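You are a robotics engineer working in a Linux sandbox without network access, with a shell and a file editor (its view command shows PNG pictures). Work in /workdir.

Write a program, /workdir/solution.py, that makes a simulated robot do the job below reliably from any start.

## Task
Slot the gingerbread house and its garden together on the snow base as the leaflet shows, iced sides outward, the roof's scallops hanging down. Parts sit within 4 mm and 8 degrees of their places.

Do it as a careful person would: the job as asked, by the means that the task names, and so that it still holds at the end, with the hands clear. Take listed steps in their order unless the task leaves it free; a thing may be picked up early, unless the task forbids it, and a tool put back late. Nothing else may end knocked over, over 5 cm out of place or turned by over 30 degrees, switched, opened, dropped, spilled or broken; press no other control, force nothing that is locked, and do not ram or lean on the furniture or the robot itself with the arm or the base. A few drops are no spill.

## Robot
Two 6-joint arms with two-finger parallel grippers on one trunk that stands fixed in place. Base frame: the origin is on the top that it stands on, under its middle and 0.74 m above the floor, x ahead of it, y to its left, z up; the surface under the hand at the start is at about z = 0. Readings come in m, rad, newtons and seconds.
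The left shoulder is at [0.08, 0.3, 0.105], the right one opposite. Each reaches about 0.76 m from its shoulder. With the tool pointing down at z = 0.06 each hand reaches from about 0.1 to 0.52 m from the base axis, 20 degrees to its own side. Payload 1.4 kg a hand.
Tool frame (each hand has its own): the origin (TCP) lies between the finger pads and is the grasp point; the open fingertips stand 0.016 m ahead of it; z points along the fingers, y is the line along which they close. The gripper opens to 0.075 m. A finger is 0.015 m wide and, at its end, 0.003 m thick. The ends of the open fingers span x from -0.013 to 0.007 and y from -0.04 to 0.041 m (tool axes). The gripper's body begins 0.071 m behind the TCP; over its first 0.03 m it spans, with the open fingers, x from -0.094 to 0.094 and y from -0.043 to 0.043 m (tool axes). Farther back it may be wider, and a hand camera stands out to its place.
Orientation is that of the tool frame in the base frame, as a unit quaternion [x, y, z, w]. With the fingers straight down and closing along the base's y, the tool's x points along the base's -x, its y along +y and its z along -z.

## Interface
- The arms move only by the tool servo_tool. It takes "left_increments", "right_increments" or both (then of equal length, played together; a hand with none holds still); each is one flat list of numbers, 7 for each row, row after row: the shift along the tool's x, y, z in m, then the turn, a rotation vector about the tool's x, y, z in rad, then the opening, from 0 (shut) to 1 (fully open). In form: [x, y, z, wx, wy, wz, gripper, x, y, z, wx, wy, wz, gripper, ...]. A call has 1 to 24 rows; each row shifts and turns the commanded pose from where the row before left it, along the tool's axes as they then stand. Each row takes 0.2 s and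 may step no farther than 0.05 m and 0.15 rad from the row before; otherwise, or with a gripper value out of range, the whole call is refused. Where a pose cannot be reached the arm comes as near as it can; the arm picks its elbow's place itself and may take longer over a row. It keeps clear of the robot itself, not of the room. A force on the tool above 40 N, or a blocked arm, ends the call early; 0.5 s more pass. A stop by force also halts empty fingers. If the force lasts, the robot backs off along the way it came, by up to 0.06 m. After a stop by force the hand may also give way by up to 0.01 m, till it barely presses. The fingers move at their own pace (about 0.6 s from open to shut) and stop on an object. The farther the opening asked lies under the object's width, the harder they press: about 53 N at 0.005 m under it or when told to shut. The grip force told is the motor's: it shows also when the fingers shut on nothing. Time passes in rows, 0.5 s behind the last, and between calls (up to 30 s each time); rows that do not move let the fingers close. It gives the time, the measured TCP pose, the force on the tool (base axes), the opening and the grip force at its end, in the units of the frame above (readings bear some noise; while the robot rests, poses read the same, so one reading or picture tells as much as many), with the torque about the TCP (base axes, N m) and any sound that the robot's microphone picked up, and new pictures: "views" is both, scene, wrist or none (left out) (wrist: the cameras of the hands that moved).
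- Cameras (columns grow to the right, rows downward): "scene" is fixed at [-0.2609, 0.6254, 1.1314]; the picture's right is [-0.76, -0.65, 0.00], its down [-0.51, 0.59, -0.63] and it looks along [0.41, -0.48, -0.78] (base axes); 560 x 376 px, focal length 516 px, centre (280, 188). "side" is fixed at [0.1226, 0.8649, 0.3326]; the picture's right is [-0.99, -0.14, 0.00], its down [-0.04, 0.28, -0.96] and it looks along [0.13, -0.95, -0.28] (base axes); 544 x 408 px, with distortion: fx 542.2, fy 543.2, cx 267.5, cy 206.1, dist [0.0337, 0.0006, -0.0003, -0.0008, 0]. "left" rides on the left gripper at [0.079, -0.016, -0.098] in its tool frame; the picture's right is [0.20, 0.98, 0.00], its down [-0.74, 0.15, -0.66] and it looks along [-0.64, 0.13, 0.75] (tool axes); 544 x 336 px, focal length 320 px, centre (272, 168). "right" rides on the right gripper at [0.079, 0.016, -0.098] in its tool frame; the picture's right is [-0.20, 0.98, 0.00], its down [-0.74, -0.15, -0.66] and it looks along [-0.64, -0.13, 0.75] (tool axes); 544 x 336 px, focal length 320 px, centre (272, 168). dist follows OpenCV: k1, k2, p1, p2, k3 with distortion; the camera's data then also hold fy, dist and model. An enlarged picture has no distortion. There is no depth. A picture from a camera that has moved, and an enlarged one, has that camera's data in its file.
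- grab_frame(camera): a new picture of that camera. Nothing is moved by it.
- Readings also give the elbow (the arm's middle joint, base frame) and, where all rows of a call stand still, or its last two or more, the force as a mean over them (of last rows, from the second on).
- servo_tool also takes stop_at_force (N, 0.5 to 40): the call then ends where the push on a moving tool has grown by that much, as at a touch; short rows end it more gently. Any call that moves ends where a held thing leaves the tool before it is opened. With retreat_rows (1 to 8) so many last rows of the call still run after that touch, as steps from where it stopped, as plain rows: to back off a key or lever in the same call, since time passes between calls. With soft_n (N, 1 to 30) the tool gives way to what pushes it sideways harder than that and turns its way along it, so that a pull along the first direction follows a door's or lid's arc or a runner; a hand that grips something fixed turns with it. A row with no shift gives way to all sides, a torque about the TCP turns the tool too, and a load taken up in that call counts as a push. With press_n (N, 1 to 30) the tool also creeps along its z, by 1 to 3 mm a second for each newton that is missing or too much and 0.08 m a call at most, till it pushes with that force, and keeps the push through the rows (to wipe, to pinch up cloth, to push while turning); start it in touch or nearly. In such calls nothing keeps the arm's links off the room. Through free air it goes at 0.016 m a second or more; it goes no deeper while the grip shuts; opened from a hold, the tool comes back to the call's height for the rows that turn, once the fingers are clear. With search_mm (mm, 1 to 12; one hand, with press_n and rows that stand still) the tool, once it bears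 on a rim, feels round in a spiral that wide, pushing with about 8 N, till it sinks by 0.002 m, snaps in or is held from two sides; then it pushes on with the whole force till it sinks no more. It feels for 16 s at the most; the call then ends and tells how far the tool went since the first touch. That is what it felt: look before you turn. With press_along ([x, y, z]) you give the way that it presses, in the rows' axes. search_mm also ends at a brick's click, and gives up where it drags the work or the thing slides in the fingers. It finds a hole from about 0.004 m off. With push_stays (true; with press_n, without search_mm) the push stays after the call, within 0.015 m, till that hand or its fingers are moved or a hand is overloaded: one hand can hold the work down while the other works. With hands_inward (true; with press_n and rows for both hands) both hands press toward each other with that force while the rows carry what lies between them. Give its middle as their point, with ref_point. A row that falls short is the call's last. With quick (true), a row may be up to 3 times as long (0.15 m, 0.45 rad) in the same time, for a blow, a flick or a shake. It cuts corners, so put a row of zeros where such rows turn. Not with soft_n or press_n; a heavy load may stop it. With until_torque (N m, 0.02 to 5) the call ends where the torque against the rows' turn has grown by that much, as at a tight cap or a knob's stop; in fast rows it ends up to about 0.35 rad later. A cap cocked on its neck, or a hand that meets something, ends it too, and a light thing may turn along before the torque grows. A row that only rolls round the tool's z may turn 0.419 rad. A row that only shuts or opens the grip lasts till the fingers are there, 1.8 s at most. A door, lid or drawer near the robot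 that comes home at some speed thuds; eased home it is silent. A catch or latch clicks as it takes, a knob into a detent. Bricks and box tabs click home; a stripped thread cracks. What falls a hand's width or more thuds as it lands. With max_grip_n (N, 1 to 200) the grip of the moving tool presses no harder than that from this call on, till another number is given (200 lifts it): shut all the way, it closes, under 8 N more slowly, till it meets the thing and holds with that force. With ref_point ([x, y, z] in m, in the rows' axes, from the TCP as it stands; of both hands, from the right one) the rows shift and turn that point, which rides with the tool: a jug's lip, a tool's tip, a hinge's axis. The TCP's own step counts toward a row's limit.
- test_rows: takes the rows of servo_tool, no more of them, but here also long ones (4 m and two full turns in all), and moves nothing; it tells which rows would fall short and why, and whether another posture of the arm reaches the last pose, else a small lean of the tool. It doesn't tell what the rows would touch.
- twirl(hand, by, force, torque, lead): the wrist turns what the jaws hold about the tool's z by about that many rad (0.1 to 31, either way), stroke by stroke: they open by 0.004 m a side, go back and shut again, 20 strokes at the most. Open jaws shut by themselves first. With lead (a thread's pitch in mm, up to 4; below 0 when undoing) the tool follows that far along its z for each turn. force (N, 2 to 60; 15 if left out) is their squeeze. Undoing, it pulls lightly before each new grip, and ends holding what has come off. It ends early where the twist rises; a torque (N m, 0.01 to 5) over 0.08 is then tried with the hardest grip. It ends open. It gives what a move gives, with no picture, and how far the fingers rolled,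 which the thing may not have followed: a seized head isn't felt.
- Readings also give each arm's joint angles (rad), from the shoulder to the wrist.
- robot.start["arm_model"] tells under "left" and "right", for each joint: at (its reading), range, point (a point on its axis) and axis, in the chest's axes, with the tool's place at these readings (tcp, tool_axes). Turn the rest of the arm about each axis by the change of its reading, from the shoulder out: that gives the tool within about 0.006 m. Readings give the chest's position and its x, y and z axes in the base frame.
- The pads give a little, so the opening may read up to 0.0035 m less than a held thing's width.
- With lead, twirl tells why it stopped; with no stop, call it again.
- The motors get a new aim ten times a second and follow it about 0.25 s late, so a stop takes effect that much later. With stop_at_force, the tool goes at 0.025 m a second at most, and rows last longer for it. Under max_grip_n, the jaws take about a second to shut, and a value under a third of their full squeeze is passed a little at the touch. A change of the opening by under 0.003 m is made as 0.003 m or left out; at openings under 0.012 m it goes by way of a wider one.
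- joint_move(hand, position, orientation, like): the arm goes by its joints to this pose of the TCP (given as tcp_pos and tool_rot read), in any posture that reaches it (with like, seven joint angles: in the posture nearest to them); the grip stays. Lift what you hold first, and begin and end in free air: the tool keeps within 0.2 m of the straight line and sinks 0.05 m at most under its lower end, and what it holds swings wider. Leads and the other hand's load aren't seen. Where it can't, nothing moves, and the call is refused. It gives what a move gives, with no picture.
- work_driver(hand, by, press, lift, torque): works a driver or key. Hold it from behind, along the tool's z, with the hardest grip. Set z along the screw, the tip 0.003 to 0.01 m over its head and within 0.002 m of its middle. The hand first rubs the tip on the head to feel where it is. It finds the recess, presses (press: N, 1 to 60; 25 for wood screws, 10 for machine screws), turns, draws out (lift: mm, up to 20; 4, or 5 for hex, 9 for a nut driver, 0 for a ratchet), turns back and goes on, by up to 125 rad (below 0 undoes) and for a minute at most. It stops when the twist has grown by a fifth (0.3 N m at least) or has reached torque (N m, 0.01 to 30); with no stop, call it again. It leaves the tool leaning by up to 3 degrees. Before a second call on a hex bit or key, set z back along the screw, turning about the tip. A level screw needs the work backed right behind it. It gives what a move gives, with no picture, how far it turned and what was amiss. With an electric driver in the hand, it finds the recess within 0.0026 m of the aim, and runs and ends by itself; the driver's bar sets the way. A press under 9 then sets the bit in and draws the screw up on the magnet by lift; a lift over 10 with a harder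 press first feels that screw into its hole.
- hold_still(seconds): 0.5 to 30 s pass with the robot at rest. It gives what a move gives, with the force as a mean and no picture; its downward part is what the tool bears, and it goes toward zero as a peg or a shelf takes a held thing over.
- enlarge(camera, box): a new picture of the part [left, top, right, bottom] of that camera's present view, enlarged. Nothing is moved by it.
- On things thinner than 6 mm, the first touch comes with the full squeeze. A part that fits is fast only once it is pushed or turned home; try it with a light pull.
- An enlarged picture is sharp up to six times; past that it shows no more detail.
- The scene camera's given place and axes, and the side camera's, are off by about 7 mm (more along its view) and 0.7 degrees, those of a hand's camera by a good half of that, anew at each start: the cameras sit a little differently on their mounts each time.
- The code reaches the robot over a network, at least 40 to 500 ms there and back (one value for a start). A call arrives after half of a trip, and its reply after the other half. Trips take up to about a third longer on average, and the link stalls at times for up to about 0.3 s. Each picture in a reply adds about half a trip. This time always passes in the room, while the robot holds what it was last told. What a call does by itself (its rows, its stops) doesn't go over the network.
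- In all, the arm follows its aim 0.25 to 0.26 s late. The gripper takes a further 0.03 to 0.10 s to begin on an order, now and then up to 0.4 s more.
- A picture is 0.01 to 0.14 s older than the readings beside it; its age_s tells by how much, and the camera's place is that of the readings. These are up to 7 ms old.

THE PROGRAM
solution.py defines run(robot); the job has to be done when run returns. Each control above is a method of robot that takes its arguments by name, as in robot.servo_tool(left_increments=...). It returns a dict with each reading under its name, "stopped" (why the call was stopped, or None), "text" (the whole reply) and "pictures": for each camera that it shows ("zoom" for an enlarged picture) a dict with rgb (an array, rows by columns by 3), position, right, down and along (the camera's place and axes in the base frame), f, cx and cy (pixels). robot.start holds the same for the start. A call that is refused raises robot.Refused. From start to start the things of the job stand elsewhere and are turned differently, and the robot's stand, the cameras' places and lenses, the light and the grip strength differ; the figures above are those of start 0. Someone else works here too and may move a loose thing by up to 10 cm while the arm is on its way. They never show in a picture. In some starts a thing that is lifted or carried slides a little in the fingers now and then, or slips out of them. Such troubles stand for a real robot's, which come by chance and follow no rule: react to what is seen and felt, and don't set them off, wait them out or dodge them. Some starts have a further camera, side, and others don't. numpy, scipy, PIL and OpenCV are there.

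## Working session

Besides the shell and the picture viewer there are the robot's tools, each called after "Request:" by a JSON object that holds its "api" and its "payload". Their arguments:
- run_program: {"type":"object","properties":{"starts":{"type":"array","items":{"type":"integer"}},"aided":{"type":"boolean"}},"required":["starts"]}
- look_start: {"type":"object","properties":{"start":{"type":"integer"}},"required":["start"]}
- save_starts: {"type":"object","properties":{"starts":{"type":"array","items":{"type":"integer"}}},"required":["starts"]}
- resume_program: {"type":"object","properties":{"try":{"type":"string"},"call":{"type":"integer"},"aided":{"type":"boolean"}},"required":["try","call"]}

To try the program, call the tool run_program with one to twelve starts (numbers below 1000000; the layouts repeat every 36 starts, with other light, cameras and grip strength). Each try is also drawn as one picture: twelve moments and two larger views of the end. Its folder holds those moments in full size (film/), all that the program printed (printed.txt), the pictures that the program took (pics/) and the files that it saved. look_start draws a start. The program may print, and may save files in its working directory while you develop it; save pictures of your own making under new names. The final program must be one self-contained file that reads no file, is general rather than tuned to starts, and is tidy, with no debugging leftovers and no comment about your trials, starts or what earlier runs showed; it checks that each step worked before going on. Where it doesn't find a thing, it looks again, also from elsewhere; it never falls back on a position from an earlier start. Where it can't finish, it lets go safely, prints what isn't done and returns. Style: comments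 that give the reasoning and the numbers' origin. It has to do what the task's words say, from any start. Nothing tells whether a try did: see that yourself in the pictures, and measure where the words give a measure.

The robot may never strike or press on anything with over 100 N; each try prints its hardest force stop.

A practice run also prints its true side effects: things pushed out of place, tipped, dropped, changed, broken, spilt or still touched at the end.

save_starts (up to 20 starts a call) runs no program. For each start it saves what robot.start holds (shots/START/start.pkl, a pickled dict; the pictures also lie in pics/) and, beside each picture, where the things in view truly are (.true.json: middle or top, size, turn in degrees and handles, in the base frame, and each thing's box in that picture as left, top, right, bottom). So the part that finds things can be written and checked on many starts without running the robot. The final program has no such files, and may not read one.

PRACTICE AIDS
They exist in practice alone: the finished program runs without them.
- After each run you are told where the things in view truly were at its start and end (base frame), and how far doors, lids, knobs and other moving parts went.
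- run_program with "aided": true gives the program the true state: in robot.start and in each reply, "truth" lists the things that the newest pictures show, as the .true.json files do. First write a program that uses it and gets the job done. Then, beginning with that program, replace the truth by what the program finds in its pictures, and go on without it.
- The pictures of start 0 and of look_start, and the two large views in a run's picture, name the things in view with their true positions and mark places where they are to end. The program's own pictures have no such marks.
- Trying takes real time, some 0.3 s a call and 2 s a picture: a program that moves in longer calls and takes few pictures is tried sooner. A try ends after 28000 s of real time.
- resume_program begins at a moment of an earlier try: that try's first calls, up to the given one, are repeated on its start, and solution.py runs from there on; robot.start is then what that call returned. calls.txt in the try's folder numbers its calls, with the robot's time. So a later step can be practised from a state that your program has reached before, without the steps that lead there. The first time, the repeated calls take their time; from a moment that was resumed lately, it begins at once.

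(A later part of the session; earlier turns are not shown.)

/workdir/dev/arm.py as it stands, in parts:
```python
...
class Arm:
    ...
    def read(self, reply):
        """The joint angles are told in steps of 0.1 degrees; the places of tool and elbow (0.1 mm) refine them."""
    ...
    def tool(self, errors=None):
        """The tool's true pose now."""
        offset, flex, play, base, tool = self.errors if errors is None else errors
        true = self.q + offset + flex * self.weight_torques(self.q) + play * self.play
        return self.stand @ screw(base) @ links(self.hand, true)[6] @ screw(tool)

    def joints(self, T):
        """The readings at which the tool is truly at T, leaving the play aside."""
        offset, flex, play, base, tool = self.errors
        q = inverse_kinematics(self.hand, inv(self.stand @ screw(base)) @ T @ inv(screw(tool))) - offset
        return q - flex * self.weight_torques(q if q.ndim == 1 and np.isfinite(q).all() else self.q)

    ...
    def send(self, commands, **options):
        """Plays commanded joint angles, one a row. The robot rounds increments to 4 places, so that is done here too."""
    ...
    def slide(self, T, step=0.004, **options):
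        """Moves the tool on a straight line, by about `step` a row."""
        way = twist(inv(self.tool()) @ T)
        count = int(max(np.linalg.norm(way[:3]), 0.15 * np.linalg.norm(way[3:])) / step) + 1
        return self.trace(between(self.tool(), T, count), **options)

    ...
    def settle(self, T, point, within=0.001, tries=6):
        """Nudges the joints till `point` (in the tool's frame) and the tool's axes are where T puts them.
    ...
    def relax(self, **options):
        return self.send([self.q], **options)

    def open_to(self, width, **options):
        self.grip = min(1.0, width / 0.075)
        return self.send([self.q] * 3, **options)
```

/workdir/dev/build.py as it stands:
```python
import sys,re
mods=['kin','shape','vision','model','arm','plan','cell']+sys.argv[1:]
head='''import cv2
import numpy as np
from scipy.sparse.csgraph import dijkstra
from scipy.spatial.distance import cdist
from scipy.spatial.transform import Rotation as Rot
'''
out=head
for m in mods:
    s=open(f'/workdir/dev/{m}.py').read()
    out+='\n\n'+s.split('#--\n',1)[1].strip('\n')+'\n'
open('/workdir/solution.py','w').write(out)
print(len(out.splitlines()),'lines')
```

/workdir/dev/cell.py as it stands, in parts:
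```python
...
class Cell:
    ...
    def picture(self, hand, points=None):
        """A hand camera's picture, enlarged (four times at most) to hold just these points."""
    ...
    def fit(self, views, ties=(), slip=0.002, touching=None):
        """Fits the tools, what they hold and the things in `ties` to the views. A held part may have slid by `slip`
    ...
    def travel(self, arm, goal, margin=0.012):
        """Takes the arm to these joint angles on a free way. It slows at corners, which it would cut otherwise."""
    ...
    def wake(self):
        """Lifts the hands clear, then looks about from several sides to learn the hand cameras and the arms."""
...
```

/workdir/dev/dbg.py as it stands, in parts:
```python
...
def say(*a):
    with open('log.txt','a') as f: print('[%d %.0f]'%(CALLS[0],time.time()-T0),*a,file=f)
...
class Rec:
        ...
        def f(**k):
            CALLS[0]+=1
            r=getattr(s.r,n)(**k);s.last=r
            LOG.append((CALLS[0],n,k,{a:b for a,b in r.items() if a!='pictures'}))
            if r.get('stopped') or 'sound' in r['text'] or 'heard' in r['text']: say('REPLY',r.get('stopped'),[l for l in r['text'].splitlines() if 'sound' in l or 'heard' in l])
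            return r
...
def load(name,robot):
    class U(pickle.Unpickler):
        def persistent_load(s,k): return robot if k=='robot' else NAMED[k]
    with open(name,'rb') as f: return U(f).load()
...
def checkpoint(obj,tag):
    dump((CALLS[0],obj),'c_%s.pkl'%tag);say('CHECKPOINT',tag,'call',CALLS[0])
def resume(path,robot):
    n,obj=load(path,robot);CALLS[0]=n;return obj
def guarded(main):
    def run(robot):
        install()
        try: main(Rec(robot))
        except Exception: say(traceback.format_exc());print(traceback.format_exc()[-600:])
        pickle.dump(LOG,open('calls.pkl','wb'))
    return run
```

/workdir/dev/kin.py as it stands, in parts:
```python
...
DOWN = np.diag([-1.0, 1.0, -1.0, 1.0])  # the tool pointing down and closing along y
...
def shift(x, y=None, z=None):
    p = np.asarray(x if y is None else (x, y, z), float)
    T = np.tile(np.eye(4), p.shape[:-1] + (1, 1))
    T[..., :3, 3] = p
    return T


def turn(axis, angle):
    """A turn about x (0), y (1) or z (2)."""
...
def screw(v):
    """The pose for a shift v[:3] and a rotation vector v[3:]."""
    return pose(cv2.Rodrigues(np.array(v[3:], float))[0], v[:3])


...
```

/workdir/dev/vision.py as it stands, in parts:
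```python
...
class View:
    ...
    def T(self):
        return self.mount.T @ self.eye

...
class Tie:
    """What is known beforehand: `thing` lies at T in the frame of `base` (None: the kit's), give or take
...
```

```bash
cd /workdir/dev; cat > x.py <<'E'
from dbg import *
#--
def main(robot):
    cell=resume('/workdir/runs/011_start0/c_a.pkl',robot);L,R=cell.arms['left'],cell.arms['right']
    for h,a in cell.arms.items(): a.lens=pickle.load(open('/workdir/shots/0/start.pkl','rb'))['pictures'][h]
    def g(*ws,**k):
        L.grip=ws[-1]/75
        r=robot.servo_tool(left_increments=sum([[0,0,0,0,0,0,w/75] for w in ws],[]),**k)
        if r['stopped']: L.read(r);L.command=L.measured
        return round(r['left_opening']*1e3,1),r['left_finger_force'],'crash' in r['text']
    for k,part in enumerate(cell.parts[:4]):
        G=shift(0,0,.056)@turn(2,-np.pi/2)@turn(1,.25)@DOWN@shift(0,0,-.007)
        L.open_to(.021)
        cell.travel(L,L.joints(part.T@G@shift(0,0,-.035)))
        cell.fit([cell.picture('left')],[Tie(part,None,part.T,[.001,.001,.0003,.003,.02,.005])])
        L.slide(part.T@G);say('miss',L.settle(part.T@G,np.zeros(3))*1e3);L.relax()
        out=[]
        for w in np.arange(7,2,-.1):
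            g(11);a=g(round(w,2));out.append('%.1f>%.1f/%.1f'%(w,*a[:2]))
            if a[2]: break
        say(*out)
        g(21);L.slide(L.tool()@shift(0,0,-.04))
run=guarded(main)
E
python3 build.py dbg x
```

```text
1340 lines
```

Request:
{"api": "resume_program", "payload": {"try": "011_start0", "call": 30}}

```text
start 0: the program ran to its end; ended at 211 s after 112 calls; force stops 0; side effects: gb wall0 broken; gb wall1 broken; gb roof0 broken; gb roof1 broken; picture: runs/019_start0/film.png
truly, at the start (base frame, m): gingerbread side wall middle [0.24, 0.25, 0.047], turned -90.0 degrees; gingerbread side wall middle [0.31, 0.25, 0.047], turned -90.0 degrees; gingerbread door gable middle [0.4, -0.2, 0.071], turned -90.0 degrees; gingerbread window gable middle [0.475, -0.2, 0.071], turned -90.0 degrees; gingerbread roof panel middle [0.39, 0.25, 0.045], turned -90.0 degrees; gingerbread roof panel middle [0.465, 0.25, 0.045], turned -90.0 degrees; gingerbread ridge strip middle [0.3, 0.392, 0.026], turned -90.0 degrees; gingerbread chimney middle [0.29, -0.421, 0.01], turned -2.0 degrees; gumdrop middle [0.371, -0.233, 0.02], turned -55.0 degrees; peppermint stick middle [0.385, -0.345, 0.042], turned -90.0 degrees; gingerbread fence middle [0.24, -0.155, 0.03], turned -90.0 degrees; gumdrop middle [0.486, -0.354, 0.02], turned -74.0 degrees; peppermint stick middle [0.455, -0.345, 0.042], turned -90.0 degrees; gingerbread fence middle [0.24, -0.245, 0.03], turned -90.0 degrees; gingerbread fir tree middle [0.32, -0.155, 0.05], turned -90.0 degrees; gingerbread man middle [0.32, -0.24, 0.047], turned -90.0 degrees
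truly, at the end (base frame, m): gingerbread side wall middle [7.45, 6.25, -60.705], turned -90.0 degrees; gingerbread side wall middle [7.45, 5.25, -60.705], turned -90.0 degrees; gingerbread door gable middle [0.4, -0.2, 0.071], turned -90.0 degrees; gingerbread window gable middle [0.475, -0.2, 0.071], turned -90.0 degrees; gingerbread roof panel middle [7.45, 2.25, -60.707], turned -90.0 degrees; gingerbread roof panel middle [0.465, 0.25, 0.045], turned -90.0 degrees; gingerbread ridge strip middle [0.3, 0.392, 0.026], turned -90.0 degrees; gingerbread chimney middle [0.29, -0.421, 0.01], turned -2.0 degrees; gumdrop middle [0.371, -0.233, 0.02], turned -55.0 degrees; peppermint stick middle [0.385, -0.345, 0.042], turned -90.0 degrees; gingerbread fence middle [0.24, -0.155, 0.03], turned -90.0 degrees; gumdrop middle [0.486, -0.354, 0.02], turned -74.0 degrees; peppermint stick middle [0.455, -0.345, 0.042], turned -90.0 degrees; gingerbread fence middle [0.24, -0.245, 0.03], turned -90.0 degrees; gingerbread fir tree middle [0.32, -0.155, 0.05], turned -90.0 degrees; gingerbread man middle [0.32, -0.24, 0.047], turned -90.0 degrees
```

```bash
cd /workdir/runs/019_start0; grep -v "^right\|^chest\|fit\| sd " log.txt | cut -c1-650
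```

```text
[35 5] miss [ 0.1  0.1 -0.4 -4.   1.8 -4.2]
[62 34] REPLY stopped in row 1 (left hand): the held thing left the tool; the commanded pose is now the measured one ['heard: crash']
[62 34] 7.0>7.0/2.0 6.9>6.8/2.3 6.8>7.7/0.0 6.7>7.6/0.1 6.6>6.8/5.7 6.5>6.8/3.6 6.4>6.8/5.2 6.3>6.8/6.1 6.2>6.8/6.2 6.1>6.8/6.4 6.0>6.8/6.4 5.9>6.8/6.1 5.8>5.9/0.0
[69 41] miss [ 0.1  0.1 -0.2  3.2  2.9  1.9]
[84 59] REPLY None ['heard: crash']
[84 59] 7.0>7.7/0.0 6.9>7.2/0.4 6.8>6.8/3.2 6.7>7.0/2.3 6.6>6.8/4.6 6.5>7.4/0.1 6.4>5.9/0.2
[91 68] miss [-0.2  0.5  0.3  0.1  6.   0.8]
[118 109] REPLY stopped in row 1 (left hand): the held thing left the tool; the commanded pose is now the measured one ['heard: crash']
[118 109] 7.0>7.9/0.0 6.9>7.7/0.1 6.8>7.6/0.0 6.7>6.8/5.1 6.6>6.8/5.9 6.5>6.8/3.0 6.4>6.8/6.0 6.3>6.8/6.4 6.2>6.8/6.2 6.1>6.8/6.4 6.0>6.8/6.0 5.9>6.8/5.8 5.8>5.9/0.0
[127 122] miss [-0.  -0.2 -0.9 -2.1  0.9  0.2]
[140 147] REPLY None ['heard: crash']
[140 147] 7.0>7.7/0.1 6.9>7.4/0.0 6.8>7.0/1.2 6.7>6.8/5.2 6.6>6.8/6.5 6.5>6.3/43.0
```

```bash
cd /workdir/dev; cat > x.py <<'E'
from dbg import *
#--
def main(robot):
    cell=resume('/workdir/runs/011_start0/c_a.pkl',robot);L,R=cell.arms['left'],cell.arms['right']
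    for h,a in cell.arms.items(): a.lens=pickle.load(open('/workdir/shots/0/start.pkl','rb'))['pictures'][h]
    def g(A,*ws,**k):
        A.grip=ws[-1]/75;h=A.hand
        r=robot.servo_tool(**{h+'_increments':sum([[0,0,0,0,0,0,w/75] for w in ws],[])},**k)
        if r['stopped']: A.read(r);A.command=A.measured
        return round(r[h+'_opening']*1e3,1),r[h+'_finger_force'],'crash' in r['text']
    def test(A,part,G,op,ws,via):
        A.open_to(op/1000)
        cell.travel(A,A.joints(part.T@G@shift(0,0,-.04)))
        cell.fit([cell.picture(A.hand)])
        A.slide(part.T@G);say(part.name,'miss',A.settle(part.T@G,np.zeros(3))*1e3);A.relax()
        out=[]
        for w in ws:
            g(A,via);a=g(A,round(w,2));out.append('%.1f>%.1f/%.1f'%(w,*a[:2]))
            if a[2]: break
        say(*out)
        g(A,op);A.slide(A.tool()@shift(0,0,-.04))
    P=cell.parts
    test(L,P[10],shift(0,0,.004)@turn(1,-.2)@DOWN@shift(0,0,-.011),50,np.arange(36.2,26,-.7),41)
    test(R,P[11],shift(0,0,.045)@turn(1,-.2)@DOWN@shift(0,0,-.008),24,np.arange(10.2,2,-.7),15)
    G=shift(0,0,.056)@turn(2,-np.pi/2)@turn(1,.25)@DOWN@shift(0,0,-.007)
    test(L,P[0],G,21,[6.1]*25,11)
    test(L,P[1],G,21,[6.1]*25,21)
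run=guarded(main)
E
python3 build.py dbg x
```

```text
1345 lines
```

Request:
{"api": "resume_program", "payload": {"try": "011_start0", "call": 30}}

```text
start 0: the program ran to its end; ended at 174 s after 74 calls; force stops 0; side effects: gb wall0 broken; gb wall1 broken; gb ridge broken; picture: runs/020_start0/film.png
truly, at the start (base frame, m): gingerbread side wall middle [0.24, 0.25, 0.047], turned -90.0 degrees; gingerbread side wall middle [0.31, 0.25, 0.047], turned -90.0 degrees; gingerbread door gable middle [0.4, -0.2, 0.071], turned -90.0 degrees; gingerbread window gable middle [0.475, -0.2, 0.071], turned -90.0 degrees; gingerbread roof panel middle [0.39, 0.25, 0.045], turned -90.0 degrees; gingerbread roof panel middle [0.465, 0.25, 0.045], turned -90.0 degrees; gingerbread ridge strip middle [0.3, 0.392, 0.026], turned -90.0 degrees; gingerbread chimney middle [0.29, -0.421, 0.01], turned -2.0 degrees; gumdrop middle [0.371, -0.233, 0.02], turned -55.0 degrees; peppermint stick middle [0.385, -0.345, 0.042], turned -90.0 degrees; gingerbread fence middle [0.24, -0.155, 0.03], turned -90.0 degrees; gumdrop middle [0.486, -0.354, 0.02], turned -74.0 degrees; peppermint stick middle [0.455, -0.345, 0.042], turned -90.0 degrees; gingerbread fence middle [0.24, -0.245, 0.03], turned -90.0 degrees; gingerbread fir tree middle [0.32, -0.155, 0.05], turned -90.0 degrees; gingerbread man middle [0.32, -0.24, 0.047], turned -90.0 degrees
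truly, at the end (base frame, m): gingerbread side wall middle [7.451, 6.25, -60.705], turned -90.0 degrees; gingerbread side wall middle [7.45, 5.25, -60.705], turned -90.0 degrees; gingerbread door gable middle [0.4, -0.2, 0.071], turned -90.0 degrees; gingerbread window gable middle [0.475, -0.2, 0.071], turned -90.0 degrees; gingerbread roof panel middle [0.39, 0.25, 0.045], turned -90.0 degrees; gingerbread roof panel middle [0.465, 0.25, 0.045], turned -90.0 degrees; gingerbread ridge strip middle [7.45, 0.25, -60.733], turned -90.0 degrees; gingerbread chimney middle [0.29, -0.421, 0.01], turned -2.0 degrees; gumdrop middle [0.371, -0.233, 0.02], turned -54.0 degrees; peppermint stick middle [0.385, -0.345, 0.042], turned -92.0 degrees; gingerbread fence middle [0.24, -0.155, 0.03], turned -90.0 degrees; gumdrop middle [0.486, -0.354, 0.02], turned -74.0 degrees; peppermint stick middle [0.455, -0.345, 0.042], turned -90.0 degrees; gingerbread fence middle [0.24, -0.245, 0.03], turned -90.0 degrees; gingerbread fir tree middle [0.32, -0.155, 0.05], turned -90.0 degrees; gingerbread man middle [0.32, -0.24, 0.047], turned -90.0 degrees
```

```bash
cd /workdir/runs/020_start0; grep -v "^right\|^chest\|fit\| sd " log.txt | cut -c1-650
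```

```text
[36 8] ridge miss [-0.2  0.4  0.2 -0.6 -1.8 -5.3]
[43 15] REPLY stopped in row 1 (left hand): the held thing left the tool; the commanded pose is now the measured one ['heard: crash']
[43 15] 36.2>36.0/0.4 35.5>35.8/4.8 34.8>34.6/0.0
[55 35] stick miss [-0.6 -1.3 -2.1  1.6 -8.5  3.9]
[80 80] 10.2>10.1/0.7 9.5>9.0/24.0 8.8>9.4/7.4 8.1>8.8/30.5 7.4>8.8/32.2 6.7>8.8/35.8 6.0>9.0/36.0 5.3>9.0/38.2 4.6>8.6/46.5 3.9>8.8/29.6 3.2>8.8/28.0 2.5>9.0/38.6
[89 95] wall miss [ 0.5 -0.1 -0.2 -2.   0.3  1.1]
[92 99] REPLY None ['heard: crash']
[92 99] 6.1>5.9/0.2
[99 110] wall miss [ 0.6  0.4 -0.2 -0.2  3.2  1.1]
[102 114] REPLY stopped in row 1 (left hand): the held thing left the tool; the commanded pose is now the measured one ['heard: crash']
[102 114] 6.1>5.9/0.0
```

```bash
cd /workdir/dev
python3 - <<'E'
s=open('x.py').read()
s=s.replace("def test(A,part,G,op,ws,via):","def test(A,part,G,op,ws,via):\n        g(A,op,max_grip_n=200)")
s=s.replace("""        for w in ws:
            g(A,via);a=g(A,round(w,2));out.append('%.1f>%.1f/%.1f'%(w,*a[:2]))""","""        for f,w in ws:
            g(A,via,max_grip_n=f);a=g(A,round(w,2));out.append('%g:%g>%.1f/%.1f'%(f,w,*a[:2]))""")
a=s.index("    test(L,P[10]")
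s=s[:a]+"""    test(L,P[10],shift(0,0,.004)@turn(1,-.2)@DOWN@shift(0,0,-.011),50,[(f,0) for f in (2,3,4,5,6,7,7.9,9,10,12,14,16,18,20,25)],45)
    test(R,P[11],shift(0,0,.045)@turn(1,-.2)@DOWN@shift(0,0,-.008),24,[(f,w) for f in (2,5,12) for w in (9.5,9,8,7,0) for k in range(2)],15)
    G=shift(0,0,.056)@turn(2,-np.pi/2)@turn(1,.25)@DOWN@shift(0,0,-.007)
    test(L,P[0],G,21,[(5,6.2)]*20,11)
    test(L,P[1],G,21,[(2,6.2)]*20,11)
    test(L,P[2],G,21,[(200,7)]*30,11)
    test(L,P[3],G,21,[(5,7)]*20,11)
run=guarded(main)
"""
open('x.py','w').write(s)
E
python3 build.py dbg x
```

```text
1348 lines
```

Request:
{"api": "resume_program", "payload": {"try": "011_start0", "call": 30}}

```text
start 0: the program ran to its end; ended at 405 s after 273 calls; force stops 0; side effects: gb wall0 broken; gb ridge broken; picture: runs/021_start0/film.png
truly, at the start (base frame, m): gingerbread side wall middle [0.24, 0.25, 0.047], turned -90.0 degrees; gingerbread side wall middle [0.31, 0.25, 0.047], turned -90.0 degrees; gingerbread door gable middle [0.4, -0.2, 0.071], turned -90.0 degrees; gingerbread window gable middle [0.475, -0.2, 0.071], turned -90.0 degrees; gingerbread roof panel middle [0.39, 0.25, 0.045], turned -90.0 degrees; gingerbread roof panel middle [0.465, 0.25, 0.045], turned -90.0 degrees; gingerbread ridge strip middle [0.3, 0.392, 0.026], turned -90.0 degrees; gingerbread chimney middle [0.29, -0.421, 0.01], turned -2.0 degrees; gumdrop middle [0.371, -0.233, 0.02], turned -55.0 degrees; peppermint stick middle [0.385, -0.345, 0.042], turned -90.0 degrees; gingerbread fence middle [0.24, -0.155, 0.03], turned -90.0 degrees; gumdrop middle [0.486, -0.354, 0.02], turned -74.0 degrees; peppermint stick middle [0.455, -0.345, 0.042], turned -90.0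 degrees; gingerbread fence middle [0.24, -0.245, 0.03], turned -90.0 degrees; gingerbread fir tree middle [0.32, -0.155, 0.05], turned -90.0 degrees; gingerbread man middle [0.32, -0.24, 0.047], turned -90.0 degrees
truly, at the end (base frame, m): gingerbread side wall middle [7.451, 6.25, -60.705], turned -90.0 degrees; gingerbread side wall middle [0.311, 0.25, 0.047], turned -90.0 degrees; gingerbread door gable middle [0.4, -0.2, 0.071], turned -90.0 degrees; gingerbread window gable middle [0.475, -0.2, 0.071], turned -90.0 degrees; gingerbread roof panel middle [0.39, 0.25, 0.045], turned -90.0 degrees; gingerbread roof panel middle [0.465, 0.25, 0.045], turned -90.0 degrees; gingerbread ridge strip middle [7.45, 0.25, -60.733], turned -90.0 degrees; gingerbread chimney middle [0.29, -0.421, 0.01], turned -2.0 degrees; gumdrop middle [0.371, -0.233, 0.02], turned -55.0 degrees; peppermint stick middle [0.385, -0.345, 0.042], turned -92.0 degrees; gingerbread fence middle [0.24, -0.155, 0.03], turned -90.0 degrees; gumdrop middle [0.486, -0.354, 0.02], turned -74.0 degrees; peppermint stick middle [0.455, -0.345, 0.042], turned -90.0 degrees; gingerbread fence middle [0.24, -0.245, 0.03], turned -90.0 degrees; gingerbread fir tree middle [0.32, -0.155, 0.05], turned -90.0 degrees; gingerbread man middle [0.32, -0.24, 0.047], turned -90.0 degrees
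```

```bash
cd /workdir/runs/021_start0; grep -v "^right\|^chest\|fit\| sd " log.txt | cut -c1-650
```

```text
[39 11] ridge miss [-0.4  0.4 -0.3 -0.9 -3.1  0.6]
[42 14] REPLY stopped in row 1 (left hand): the held thing left the tool; the commanded pose is now the measured one ['heard: crash']
[42 14] 2:0>28.6/0.1
[55 31] stick miss [-0.6 -1.9 -2.1  3.1 -8.9  5.5]
[116 115] 2:9.5>9.2/15.5 2:9.5>9.2/16.0 2:9>9.2/18.0 2:9>9.2/16.1 2:8>9.2/11.9 2:8>8.8/43.5 2:7>9.5/6.0 2:7>8.6/44.2 2:0>8.6/45.1 2:0>9.5/6.3 5:9.5>9.5/3.6 5:9.5>10.6/0.1 5:9>8.6/53.3 5:9>9.4/10.0 5:8>9.2/28.1 5:8>9.0/18.9 5:7>9.4/6.7 5:7>8.6/44.2 5:0>9.4/6.9 5:0>8.6/44.6 12:9.5>10.1/0.2 12:9.5>9.7/2.2 12:9>9.4/6.4 12:9>9.5/3.5 12:8>9.2/10.2 12:8>9.0/30.7 12:7>8.8/30.2 12:7>9.4/7.6 12:0>8.8/30.6 12:0>9.0/30.7
[126 127] wall miss [-0.4  0.1 -0.7 -6.   1.7  0.8]
[129 130] REPLY None ['heard: crash']
[129 130] 5:6.2>5.9/0.1
[138 140] wall miss [ 0.3 -0.1  0.2 -1.1  4.9  2.3]
[179 206] 2:6.2>6.8/4.3 2:6.2>6.8/5.8 2:6.2>6.8/6.0 2:6.2>6.8/5.9 2:6.2>6.8/6.4 2:6.2>6.8/6.2 2:6.2>6.8/6.6 2:6.2>6.8/6.3 2:6.2>6.8/6.6 2:6.2>6.8/5.7 2:6.2>6.8/6.2 2:6.2>6.8/6.1 2:6.2>6.8/6.4 2:6.2>6.8/7.0 2:6.2>6.8/5.5 2:6.2>6.8/6.3 2:6.2>6.8/5.8 2:6.2>6.8/5.8 2:6.2>6.8/5.6 2:6.2>6.8/6.3
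[186 216] roof miss [-0.   0.5  0.1 -0.9  5.4  3.4]
[247 307] 200:7>7.6/0.0 200:7>7.0/1.0 200:7>7.0/2.1 200:7>7.0/2.1 200:7>6.8/2.4 200:7>6.8/2.4 200:7>7.2/0.0 200:7>6.8/2.2 200:7>7.2/0.0 200:7>6.8/2.8 200:7>7.2/0.1 200:7>6.8/2.3 200:7>7.2/0.1 200:7>6.8/2.2 200:7>7.7/0.1 200:7>7.4/0.0 200:7>7.0/1.6 200:7>7.7/0.1 200:7>7.0/1.0 200:7>6.8/4.8 200:7>6.8/3.6 200:7>7.0/2.3 200:7>7.2/0.1 200:7>6.8/2.3 200:7>7.0/1.7 200:7>7.0/2.0 200:7>7.7/0.1 200:7>7.4/0.1 200:7>7.0/0.7 200:7>7.9/0.1
[260 320] roof miss [ 0.3  1.4 -2.8 -8.3 -2.5 -2.9]
[301 374] 5:7>6.8/5.0 5:7>6.8/5.6 5:7>6.8/5.6 5:7>6.8/6.1 5:7>6.8/5.8 5:7>6.8/5.9 5:7>6.8/6.2 5:7>6.8/5.8 5:7>6.8/6.2 5:7>6.8/6.1 5:7>6.8/6.4 5:7>6.8/6.4 5:7>6.8/5.9 5:7>6.8/5.8 5:7>6.8/6.0 5:7>6.8/6.1 5:7>6.8/6.2 5:7>6.8/6.5 5:7>6.8/6.3 5:7>6.8/5.5
```

```bash
cd /workdir/dev; cat > x.py <<'E'
from dbg import *
#--
def main(robot):
    cell=resume('/workdir/runs/011_start0/c_a.pkl',robot);L,R=cell.arms['left'],cell.arms['right']
    for h,a in cell.arms.items(): a.lens=pickle.load(open('/workdir/shots/0/start.pkl','rb'))['pictures'][h]
    A=R;h='right';part=cell.parts[11];G=shift(0,0,.03)@turn(1,-.2)@DOWN@shift(0,0,-.008)
    A.open_to(.024);cell.travel(A,A.joints(part.T@G@shift(0,0,-.05)));cell.fit([cell.picture(h)])
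    A.slide(part.T@G);cell.fit([cell.picture(h)]);say(A.settle(part.T@G,np.zeros(3))*1e3);A.relax()
    checkpoint(cell,'a')
    def g(*ws,mv=0,**k):
        t=robot.last['t']
        r=robot.servo_tool(right_increments=sum([[0,0,0,0,0,mv*.002,w/75] for w in ws],[]),**k)
        return '%.1f/%.1f(%.1f)'%(r[h+'_opening']*1e3,r[h+'_finger_force'],r['t']-t)
    def still():
        r=robot.hold_still(seconds=.6);return '%.1f/%.1f'%(r[h+'_opening']*1e3,r[h+'_finger_force'])
    for w in (10.2,10,9.8,9.6,9.4,9.2,9,8.5,8,7):
        out=[]
        for k in range(4): g(15);out.append(g(w))
        out.append('| moving')
        for k in range(3): g(15,mv=-1);out.append(g(w,mv=1)+'>'+still())
        say(w,*out)
run=guarded(main)
E
python3 build.py dbg x
```

```text
1339 lines
```

Request:
{"api": "resume_program", "payload": {"try": "011_start0", "call": 30}}

```text
start 0: the program ran to its end; ended at 278 s after 177 calls; force stops 0; side effects: gb stick0 is still touched; picture: runs/022_start0/film.png
truly, at the start (base frame, m): gingerbread side wall middle [0.24, 0.25, 0.047], turned -90.0 degrees; gingerbread side wall middle [0.31, 0.25, 0.047], turned -90.0 degrees; gingerbread door gable middle [0.4, -0.2, 0.071], turned -90.0 degrees; gingerbread window gable middle [0.475, -0.2, 0.071], turned -90.0 degrees; gingerbread roof panel middle [0.39, 0.25, 0.045], turned -90.0 degrees; gingerbread roof panel middle [0.465, 0.25, 0.045], turned -90.0 degrees; gingerbread ridge strip middle [0.3, 0.392, 0.026], turned -90.0 degrees; gingerbread chimney middle [0.29, -0.421, 0.01], turned -2.0 degrees; gumdrop middle [0.371, -0.233, 0.02], turned -55.0 degrees; peppermint stick middle [0.385, -0.345, 0.042], turned -90.0 degrees; gingerbread fence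 middle [0.24, -0.155, 0.03], turned -90.0 degrees; gumdrop middle [0.486, -0.354, 0.02], turned -74.0 degrees; peppermint stick middle [0.455, -0.345, 0.042], turned -90.0 degrees; gingerbread fence middle [0.24, -0.245, 0.03], turned -90.0 degrees; gingerbread fir tree middle [0.32, -0.155, 0.05], turned -90.0 degrees; gingerbread man middle [0.32, -0.24, 0.047], turned -90.0 degrees
truly, at the end (base frame, m): gingerbread side wall middle [0.24, 0.25, 0.047], turned -90.0 degrees; gingerbread side wall middle [0.31, 0.25, 0.047], turned -90.0 degrees; gingerbread door gable middle [0.4, -0.2, 0.071], turned -90.0 degrees; gingerbread window gable middle [0.475, -0.2, 0.071], turned -90.0 degrees; gingerbread roof panel middle [0.39, 0.25, 0.045], turned -90.0 degrees; gingerbread roof panel middle [0.465, 0.25, 0.045], turned -90.0 degrees; gingerbread ridge strip middle [0.3, 0.392, 0.026], turned -90.0 degrees; gingerbread chimney middle [0.29, -0.421, 0.01], turned -2.0 degrees; gumdrop middle [0.371, -0.233, 0.02], turned -55.0 degrees; peppermint stick middle [0.385, -0.344, 0.042], turned -91.0 degrees; gingerbread fence middle [0.24, -0.155, 0.03], turned -90.0 degrees; gumdrop middle [0.486, -0.354, 0.02], turned -74.0 degrees; peppermint stick middle [0.455, -0.345, 0.042], turned -90.0 degrees; gingerbread fence middle [0.24, -0.245, 0.03], turned -90.0 degrees; gingerbread fir tree middle [0.32, -0.155, 0.05], turned -90.0 degrees; gingerbread man middle [0.32, -0.24, 0.047], turned -90.0 degrees
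```

```bash
cd /workdir/runs/022_start0; grep -v "^right\|^chest\|fit\| sd " log.txt | cut -c1-650
```

```text
[36 7] [ 0.8  0.   0.1 -0.4  3.  -2.1]
[37 8] CHECKPOINT a call 37
[54 31] 10.2 10.1/1.3(1.1) 10.1/0.3(1.0) 10.1/0.2(1.1) 10.1/0.2(1.1) | moving 10.1/0.2(1.4)>10.1/0.0 10.1/0.0(0.9)>10.1/0.1 10.1/0.0(0.8)>10.1/0.0
[71 55] 10 10.1/0.0(1.0) 10.1/0.1(1.2) 10.1/0.0(0.9) 10.1/0.0(1.1) | moving 10.1/0.0(1.3)>10.1/0.0 10.1/0.0(0.9)>10.1/0.1 10.1/0.1(1.3)>10.1/0.0
[88 80] 9.8 10.1/0.0(1.0) 10.1/0.1(0.9) 10.1/0.0(1.1) 10.1/0.0(0.9) | moving 10.1/0.1(1.4)>10.1/0.0 10.1/0.1(1.4)>10.1/0.1 10.1/0.0(1.4)>10.1/0.0
[105 106] 9.6 10.1/0.1(1.1) 10.1/0.1(0.9) 10.1/0.2(1.0) 10.1/0.0(1.1) | moving 10.1/0.1(0.9)>10.1/0.1 10.1/0.2(1.4)>10.1/0.1 10.3/0.4(0.9)>10.3/0.3
[122 130] 9.4 10.3/0.1(1.0) 10.3/0.0(0.9) 10.3/0.1(1.0) 10.3/0.0(0.9) | moving 9.5/5.5(1.4)>9.5/5.9 9.5/3.6(1.4)>9.5/3.4 9.7/2.5(1.0)>9.7/2.5
[139 155] 9.2 8.8/28.2(1.9) 8.8/27.4(1.8) 8.8/27.3(0.8) 8.8/28.9(1.9) | moving 10.6/0.1(1.5)>9.5/4.2 9.4/28.0(1.4)>8.8/26.9 9.2/28.0(1.5)>13.0/0.1
[143 161] REPLY stopped in row 1 (right hand): the held thing left the tool; the commanded pose is now the measured one []
[145 164] REPLY stopped in row 1 (right hand): the held thing left the tool; the commanded pose is now the measured one []
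[156 178] 9 9.5/3.9(1.8) 9.7/4.2(1.2) 12.8/0.1(1.2) 8.8/27.7(0.9) | moving 9.9/0.9(1.5)>8.8/27.0 9.9/0.8(1.3)>8.8/27.2 9.5/5.0(0.9)>9.5/4.9
[173 202] 8.5 8.8/28.9(1.7) 9.4/8.2(1.1) 8.8/30.6(1.3) 9.4/8.9(1.1) | moving 8.8/29.7(1.4)>8.8/29.4 9.4/8.4(1.4)>9.4/8.7 8.8/30.3(1.3)>8.8/30.1
[190 228] 8 9.4/8.4(1.1) 8.8/30.7(1.3) 9.4/8.6(1.0) 8.8/30.6(0.9) | moving 9.4/8.8(1.4)>9.4/8.2 8.8/30.2(1.4)>8.8/30.0 9.4/9.0(1.4)>9.4/8.6
[207 250] 7 8.8/34.6(1.1) 8.8/31.7(1.1) 8.8/32.8(1.3) 8.8/31.8(1.0) | moving 8.8/31.4(0.9)>8.8/31.1 8.8/32.3(1.4)>8.8/32.6 8.8/32.6(1.4)>8.8/32.3
```

```bash
cd /workdir/dev; cat > x.py <<'E'
from dbg import *
#--
def main(robot):
    cell=Cell(robot);cell.wake();L,R=cell.arms['left'],cell.arms['right']
    rng=np.random.default_rng(1)
    def g(A,*ws,**k):
        A.grip=ws[-1]/75;h=A.hand
        r=robot.servo_tool(**{h+'_increments':sum([[0,0,0,0,0,0,w/75] for w in ws],[])},**k)
        if r['stopped']: A.read(r);A.command=A.measured
        return round(r[h+'_opening']*1e3,1),r[h+'_finger_force'],'crash' in r['text']
    def test(A,part,G,op,ws):
        g(A,op,max_grip_n=200)
        cell.travel(A,A.joints(part.T@G@shift(0,0,-.06)),.02)
        cell.fit([cell.picture(A.hand)]);A.slide(part.T@G@shift(0,0,-.035));cell.fit([cell.picture(A.hand)])
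        A.slide(part.T@G);say(part.name,'miss',A.settle(part.T@G,np.zeros(3))*1e3);A.relax()
        out=[]
        for f,via,w in ws:
            A.grip=op/75;A.send([A.q]*2)
            A.slide(part.T@G@screw(rng.normal(size=6)*[.001,.001,.001,.012,.012,.012]));A.relax()
            g(A,via,max_grip_n=f);a=g(A,round(w,2));out.append('%s%.1f/%.1f'%('%g>'%via if op>30 else '',*a[:2]))
            if a[2]: break
        say(ws[0],*out)
        g(A,op);A.slide(A.tool()@shift(0,0,-.04))
    P=cell.parts
    G=shift(0,0,.056)@turn(2,-np.pi/2)@turn(1,.25)@DOWN@shift(0,0,-.007)
    test(L,P[0],G,21,[(2,11,7.2)]*20)
    test(L,P[1],G,21,[(5,11,7.2)]*20)
    test(L,P[10],shift(0,0,.004)@turn(1,-.2)@DOWN@shift(0,0,-.011),50,[(200,v,v-1.6) for v in np.arange(39,36,-.15).round(2)])
run=guarded(main)
E
python3 build.py dbg x
```

```text
1346 lines
```

Request:
{"api": "run_program", "payload": {"starts": [11,4]}}

```text
start 11: the program ran to its end; ended at 204 s after 189 calls; force stops 0; side effects: gb wall0 broken; gb wall1 broken; picture: runs/023_start11/film.png
truly, at the start (base frame, m): gingerbread side wall middle [0.24, 0.25, 0.047], turned -90.0 degrees; gingerbread side wall middle [0.31, 0.25, 0.047], turned -90.0 degrees; gingerbread door gable middle [0.4, -0.2, 0.071], turned -90.0 degrees; gingerbread window gable middle [0.475, -0.2, 0.071], turned -90.0 degrees; gingerbread roof panel middle [0.39, 0.25, 0.045], turned -90.0 degrees; gingerbread roof panel middle [0.465, 0.25, 0.045], turned -90.0 degrees; gingerbread ridge strip middle [0.3, 0.392, 0.026], turned -90.0 degrees; gingerbread chimney middle [0.405, -0.424, 0.01], turned 173.0 degrees; gumdrop middle [0.486, -0.404, 0.011], turned -45.0 degrees; peppermint stick middle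 [0.385, -0.345, 0.042], turned -90.0 degrees; gingerbread fence middle [0.24, -0.155, 0.03], turned -90.0 degrees; gumdrop middle [0.271, -0.27, 0.02], turned 141.0 degrees; peppermint stick middle [0.455, -0.345, 0.042], turned -90.0 degrees; gingerbread fence middle [0.24, -0.245, 0.03], turned -90.0 degrees; gingerbread fir tree middle [0.32, -0.155, 0.05], turned -90.0 degrees; gingerbread man middle [0.32, -0.24, 0.047], turned -90.0 degrees
truly, at the end (base frame, m): gingerbread side wall middle [7.45, 6.25, -60.705], turned -90.0 degrees; gingerbread side wall middle [7.45, 5.25, -60.705], turned -90.0 degrees; gingerbread door gable middle [0.4, -0.2, 0.071], turned -90.0 degrees; gingerbread window gable middle [0.475, -0.2, 0.071], turned -90.0 degrees; gingerbread roof panel middle [0.39, 0.25, 0.045], turned -90.0 degrees; gingerbread roof panel middle [0.465, 0.25, 0.045], turned -90.0 degrees; gingerbread ridge strip middle [0.3, 0.392, 0.026], turned -90.0 degrees; gingerbread chimney middle [0.405, -0.424, 0.01], turned 173.0 degrees; gumdrop middle [0.486, -0.404, 0.011], turned -45.0 degrees; peppermint stick middle [0.385, -0.345, 0.042], turned -90.0 degrees; gingerbread fence middle [0.24, -0.155, 0.03], turned -90.0 degrees; gumdrop middle [0.271, -0.27, 0.02], turned 141.0 degrees; peppermint stick middle [0.455, -0.345, 0.042], turned -90.0 degrees; gingerbread fence middle [0.24, -0.245, 0.03], turned -90.0 degrees; gingerbread fir tree middle [0.32, -0.155, 0.05], turned -90.0 degrees; gingerbread man middle [0.32, -0.24, 0.047], turned -90.0 degrees
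n(Rec(robot))
         ~~~~^^^^^^^^^^^^
  File "solution.py", line 1345, in main
    test(L,P[10],shift(0,0,.004)@turn(1,-.2)@DOWN@shift(0,0,-.011),50,[(200,v,v-1.6) for v in np.arange(39,36,-.15).round(2)])
    ~~~~^^^^^^^^^^^^^^^^^^^^^^^^^^^^^^^^^^^^^^^^^^^^^^^^^^^^^^^^^^^^^^^^^^^^^^^^^^^^^^^^^^^^^^^^^^^^^^^^^^^^^^^^^^^^^^^^^^^^^^
  File "solution.py", line 1330, in test
    cell.travel(A,A.joints(part.T@G@shift(0,0,-.06)),.02)
    ~~~~~~~~~~~^^^^^^^^^^^^^^^^^^^^^^^^^^^^^^^^^^^^^^^^^^
  File "solution.py", line 1189, in travel
    raise Stopped('no free way')
<run_path>.Stopped: no free way

start 4: the program ran to its end; ended at 101 s after 82 calls; force stops 0; side effects: gb wall0 broken; gb wall1 broken; picture: runs/023_start4/film.png
truly, at the start (base frame, m): gingerbread side wall middle [0.24, 0.25, 0.047], turned -90.0 degrees; gingerbread side wall middle [0.31, 0.25, 0.047], turned -90.0 degrees; gingerbread door gable middle [0.4, -0.2, 0.071], turned -90.0 degrees; gingerbread window gable middle [0.475, -0.2, 0.071], turned -90.0 degrees; gingerbread roof panel middle [0.39, 0.25, 0.045], turned -90.0 degrees; gingerbread roof panel middle [0.465, 0.25, 0.045], turned -90.0 degrees; gingerbread ridge strip middle [0.3, 0.392, 0.026], turned -90.0 degrees; gingerbread chimney middle [0.276, -0.197, 0.027], turned 73.0 degrees; gumdrop middle [0.372, -0.219, 0.02], turned -154.0 degrees; peppermint stick middle [0.385, -0.345, 0.042], turned -90.0 degrees; gingerbread fence middle [0.24, -0.155, 0.03], turned -90.0 degrees; gumdrop middle [0.291, -0.29, 0.02], turned -116.0 degrees; peppermint stick middle [0.455, -0.345, 0.042], turned -90.0 degrees; gingerbread fence middle [0.24, -0.245, 0.03], turned -90.0 degrees; gingerbread fir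 tree middle [0.32, -0.155, 0.05], turned -90.0 degrees; gingerbread man middle [0.32, -0.24, 0.047], turned -90.0 degrees
truly, at the end (base frame, m): gingerbread side wall middle [7.45, 6.25, -60.705], turned -90.0 degrees; gingerbread side wall middle [7.45, 5.25, -60.705], turned -90.0 degrees; gingerbread door gable middle [0.4, -0.2, 0.071], turned -90.0 degrees; gingerbread window gable middle [0.475, -0.2, 0.071], turned -90.0 degrees; gingerbread roof panel middle [0.39, 0.25, 0.045], turned -90.0 degrees; gingerbread roof panel middle [0.465, 0.25, 0.045], turned -90.0 degrees; gingerbread ridge strip middle [0.3, 0.392, 0.026], turned -90.0 degrees; gingerbread chimney middle [0.276, -0.197, 0.027], turned 73.0 degrees; gumdrop middle [0.372, -0.219, 0.02], turned -154.0 degrees; peppermint stick middle [0.385, -0.345, 0.042], turned -90.0 degrees; gingerbread fence middle [0.24, -0.155, 0.03], turned -90.0 degrees; gumdrop middle [0.291, -0.29, 0.02], turned -116.0 degrees; peppermint stick middle [0.455, -0.345, 0.042], turned -90.0 degrees; gingerbread fence middle [0.24, -0.245, 0.03], turned -90.0 degrees; gingerbread fir tree middle [0.32, -0.155, 0.05], turned -90.0 degrees; gingerbread man middle [0.32, -0.24, 0.047], turned -90.0 degrees
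n(Rec(robot))
         ~~~~^^^^^^^^^^^^
  File "solution.py", line 1345, in main
    test(L,P[10],shift(0,0,.004)@turn(1,-.2)@DOWN@shift(0,0,-.011),50,[(200,v,v-1.6) for v in np.arange(39,36,-.15).round(2)])
    ~~~~^^^^^^^^^^^^^^^^^^^^^^^^^^^^^^^^^^^^^^^^^^^^^^^^^^^^^^^^^^^^^^^^^^^^^^^^^^^^^^^^^^^^^^^^^^^^^^^^^^^^^^^^^^^^^^^^^^^^^^
  File "solution.py", line 1330, in test
    cell.travel(A,A.joints(part.T@G@shift(0,0,-.06)),.02)
    ~~~~~~~~~~~^^^^^^^^^^^^^^^^^^^^^^^^^^^^^^^^^^^^^^^^^^
  File "solution.py", line 1189, in travel
    raise Stopped('no free way')
<run_path>.Stopped: no free way
```

```bash
cd /workdir/runs/; for d in 023*; do grep -v "^right\|^chest\|fit\| sd " $d/log.txt | cut -c1-650; done
```

```text
[16 16] wall miss [0.1 0.2 0.2 1.8 3.3 1.4]
[97 111] REPLY None ['heard: crash']
[97 111] (2, 11, 7.2) 6.9/7.1 6.9/5.6 7.8/0.1 6.9/6.9 6.9/6.0 6.9/6.0 6.9/6.2 6.9/4.9 6.9/4.8 11.8/0.0 7.0/1.1 6.9/4.0 6.9/5.8 6.9/5.9 6.9/5.9 8.0/0.1
[105 120] wall miss [-0.1  0.6 -0.4 -7.  -3.2  0.7]
[186 216] REPLY None ['heard: crash']
[186 216] (5, 11, 7.2) 7.8/0.0 6.9/5.6 6.9/6.2 6.9/5.9 8.0/0.1 6.9/4.7 7.8/0.1 7.6/0.1 7.6/0.1 7.4/0.0 7.0/0.6 7.1/0.0 8.5/0.0 7.6/0.0 7.4/2.2 7.1/0.0
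[189 219] Traceback (most recent call last):
  File "solution.py", line 1314, in run
    try: main(Rec(robot))
         ~~~~^^^^^^^^^^^^
  File "solution.py", line 1345, in main
    test(L,P[10],shift(0,0,.004)@turn(1,-.2)@DOWN@shift(0,0,-.011),50,[(200,v,v-1.6) for v in np.arange(39,36,-.15).round(2)])
    ~~~~^^^^^^^^^^^^^^^^^^^^^^^^^^^^^^^^^^^^^^^^^^^^^^^^^^^^^^^^^^^^^^^^^^^^^^^^^^^^^^^^^^^^^^^^^^^^^^^^^^^^^^^^^^^^^^^^^^^^^^
  File "solution.py", line 1330, in test
    cell.travel(A,A.joints(part.T@G@shift(0,0,-.06)),.02)
    ~~~~~~~~~~~^^^^^^^^^^^^^^^^^^^^^^^^^^^^^^^^^^^^^^^^^^
  File "solution.py", line 1189, in travel
    raise Stopped('no free way')
<run_path>.Stopped: no free way

[16 16] wall miss [ 0.4 -0.1 -0.2 -0.9  1.4 -1.1]
[27 28] REPLY None ['heard: crash']
[27 28] (2, 11, 7.2) 7.3/0.7 6.6/0.1
[38 38] wall miss [ 0.   0.1 -0.1  0.3  1.4  0.5]
[79 92] REPLY None ['heard: crash']
[79 92] (5, 11, 7.2) 7.5/0.2 7.0/2.6 11.9/0.6 6.8/8.3 6.8/6.5 6.8/6.4 6.8/6.3 7.9/0.0
[82 96] Traceback (most recent call last):
  File "solution.py", line 1314, in run
    try: main(Rec(robot))
         ~~~~^^^^^^^^^^^^
  File "solution.py", line 1345, in main
    test(L,P[10],shift(0,0,.004)@turn(1,-.2)@DOWN@shift(0,0,-.011),50,[(200,v,v-1.6) for v in np.arange(39,36,-.15).round(2)])
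    ~~~~^^^^^^^^^^^^^^^^^^^^^^^^^^^^^^^^^^^^^^^^^^^^^^^^^^^^^^^^^^^^^^^^^^^^^^^^^^^^^^^^^^^^^^^^^^^^^^^^^^^^^^^^^^^^^^^^^^^^^^
  File "solution.py", line 1330, in test
    cell.travel(A,A.joints(part.T@G@shift(0,0,-.06)),.02)
    ~~~~~~~~~~~^^^^^^^^^^^^^^^^^^^^^^^^^^^^^^^^^^^^^^^^^^
  File "solution.py", line 1189, in travel
    raise Stopped('no free way')
<run_path>.Stopped: no free way
```

```bash
cd /workdir/dev; python3 - <<'E'
s=open('x.py').read()
s=s.replace("def test(A,part,G,op,ws):","def test(A,part,G,op,ws,sc=.4):").replace("rng.normal(size=6)*[","sc*rng.normal(size=6)*[")
s=s.replace("shift(0,0,-.06)),.02)","shift(0,0,-.05)),.015)")
s=s.replace("A.grip=op/75;A.send([A.q]*2)\n            A.slide(","A.grip=op/75\n            A.slide(").replace(";A.relax()\n            g(A,via,max_grip_n=f)","\n            A.grip=via/75;A.relax()\n            pass")
s=s.replace("'%s%.1f/%.1f'%('%g>'%via if op>30 else '',*a[:2])","'%s%.1f/%.1f'%('%g>'%w if op>30 else '',*a[:2])")
a=s.index("    test(L,P[0]")
s=s[:a]+"""    test(L,P[0],G,14,[(200,10.3,7.1)]*25,1)
    test(L,P[1],G,14,[(200,10.1,6.9)]*25)
    test(L,P[2],G,14,[(200,9.9,6.7)]*25)
    test(L,P[3],G,14,[(200,14,6.9)]*25)
    test(L,P[10],shift(0,0,.004)@turn(1,-.2)@DOWN@shift(0,0,-.011),50,[(200,v+3.1,v) for v in np.arange(36.4,34,-.1).round(2)])
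run=guarded(main)
"""
open('x.py','w').write(s)
E
python3 build.py dbg x; sed -n 10,30p x.py
```

```text
1349 lines
        return round(r[h+'_opening']*1e3,1),r[h+'_finger_force'],'crash' in r['text']
    def test(A,part,G,op,ws,sc=.4):
        g(A,op,max_grip_n=200)
        cell.travel(A,A.joints(part.T@G@shift(0,0,-.05)),.015)
        cell.fit([cell.picture(A.hand)]);A.slide(part.T@G@shift(0,0,-.035));cell.fit([cell.picture(A.hand)])
        A.slide(part.T@G);say(part.name,'miss',A.settle(part.T@G,np.zeros(3))*1e3);A.relax()
        out=[]
        for f,via,w in ws:
            A.grip=op/75
            A.slide(part.T@G@screw(sc*rng.normal(size=6)*[.001,.001,.001,.012,.012,.012]))
            A.grip=via/75;A.relax()
            pass;a=g(A,round(w,2));out.append('%s%.1f/%.1f'%('%g>'%w if op>30 else '',*a[:2]))
            if a[2]: break
        say(ws[0],*out)
        g(A,op);A.slide(A.tool()@shift(0,0,-.04))
    P=cell.parts
    G=shift(0,0,.056)@turn(2,-np.pi/2)@turn(1,.25)@DOWN@shift(0,0,-.007)
    test(L,P[0],G,14,[(200,10.3,7.1)]*25,1)
    test(L,P[1],G,14,[(200,10.1,6.9)]*25)
    test(L,P[2],G,14,[(200,9.9,6.7)]*25)
    test(L,P[3],G,14,[(200,14,6.9)]*25)
```

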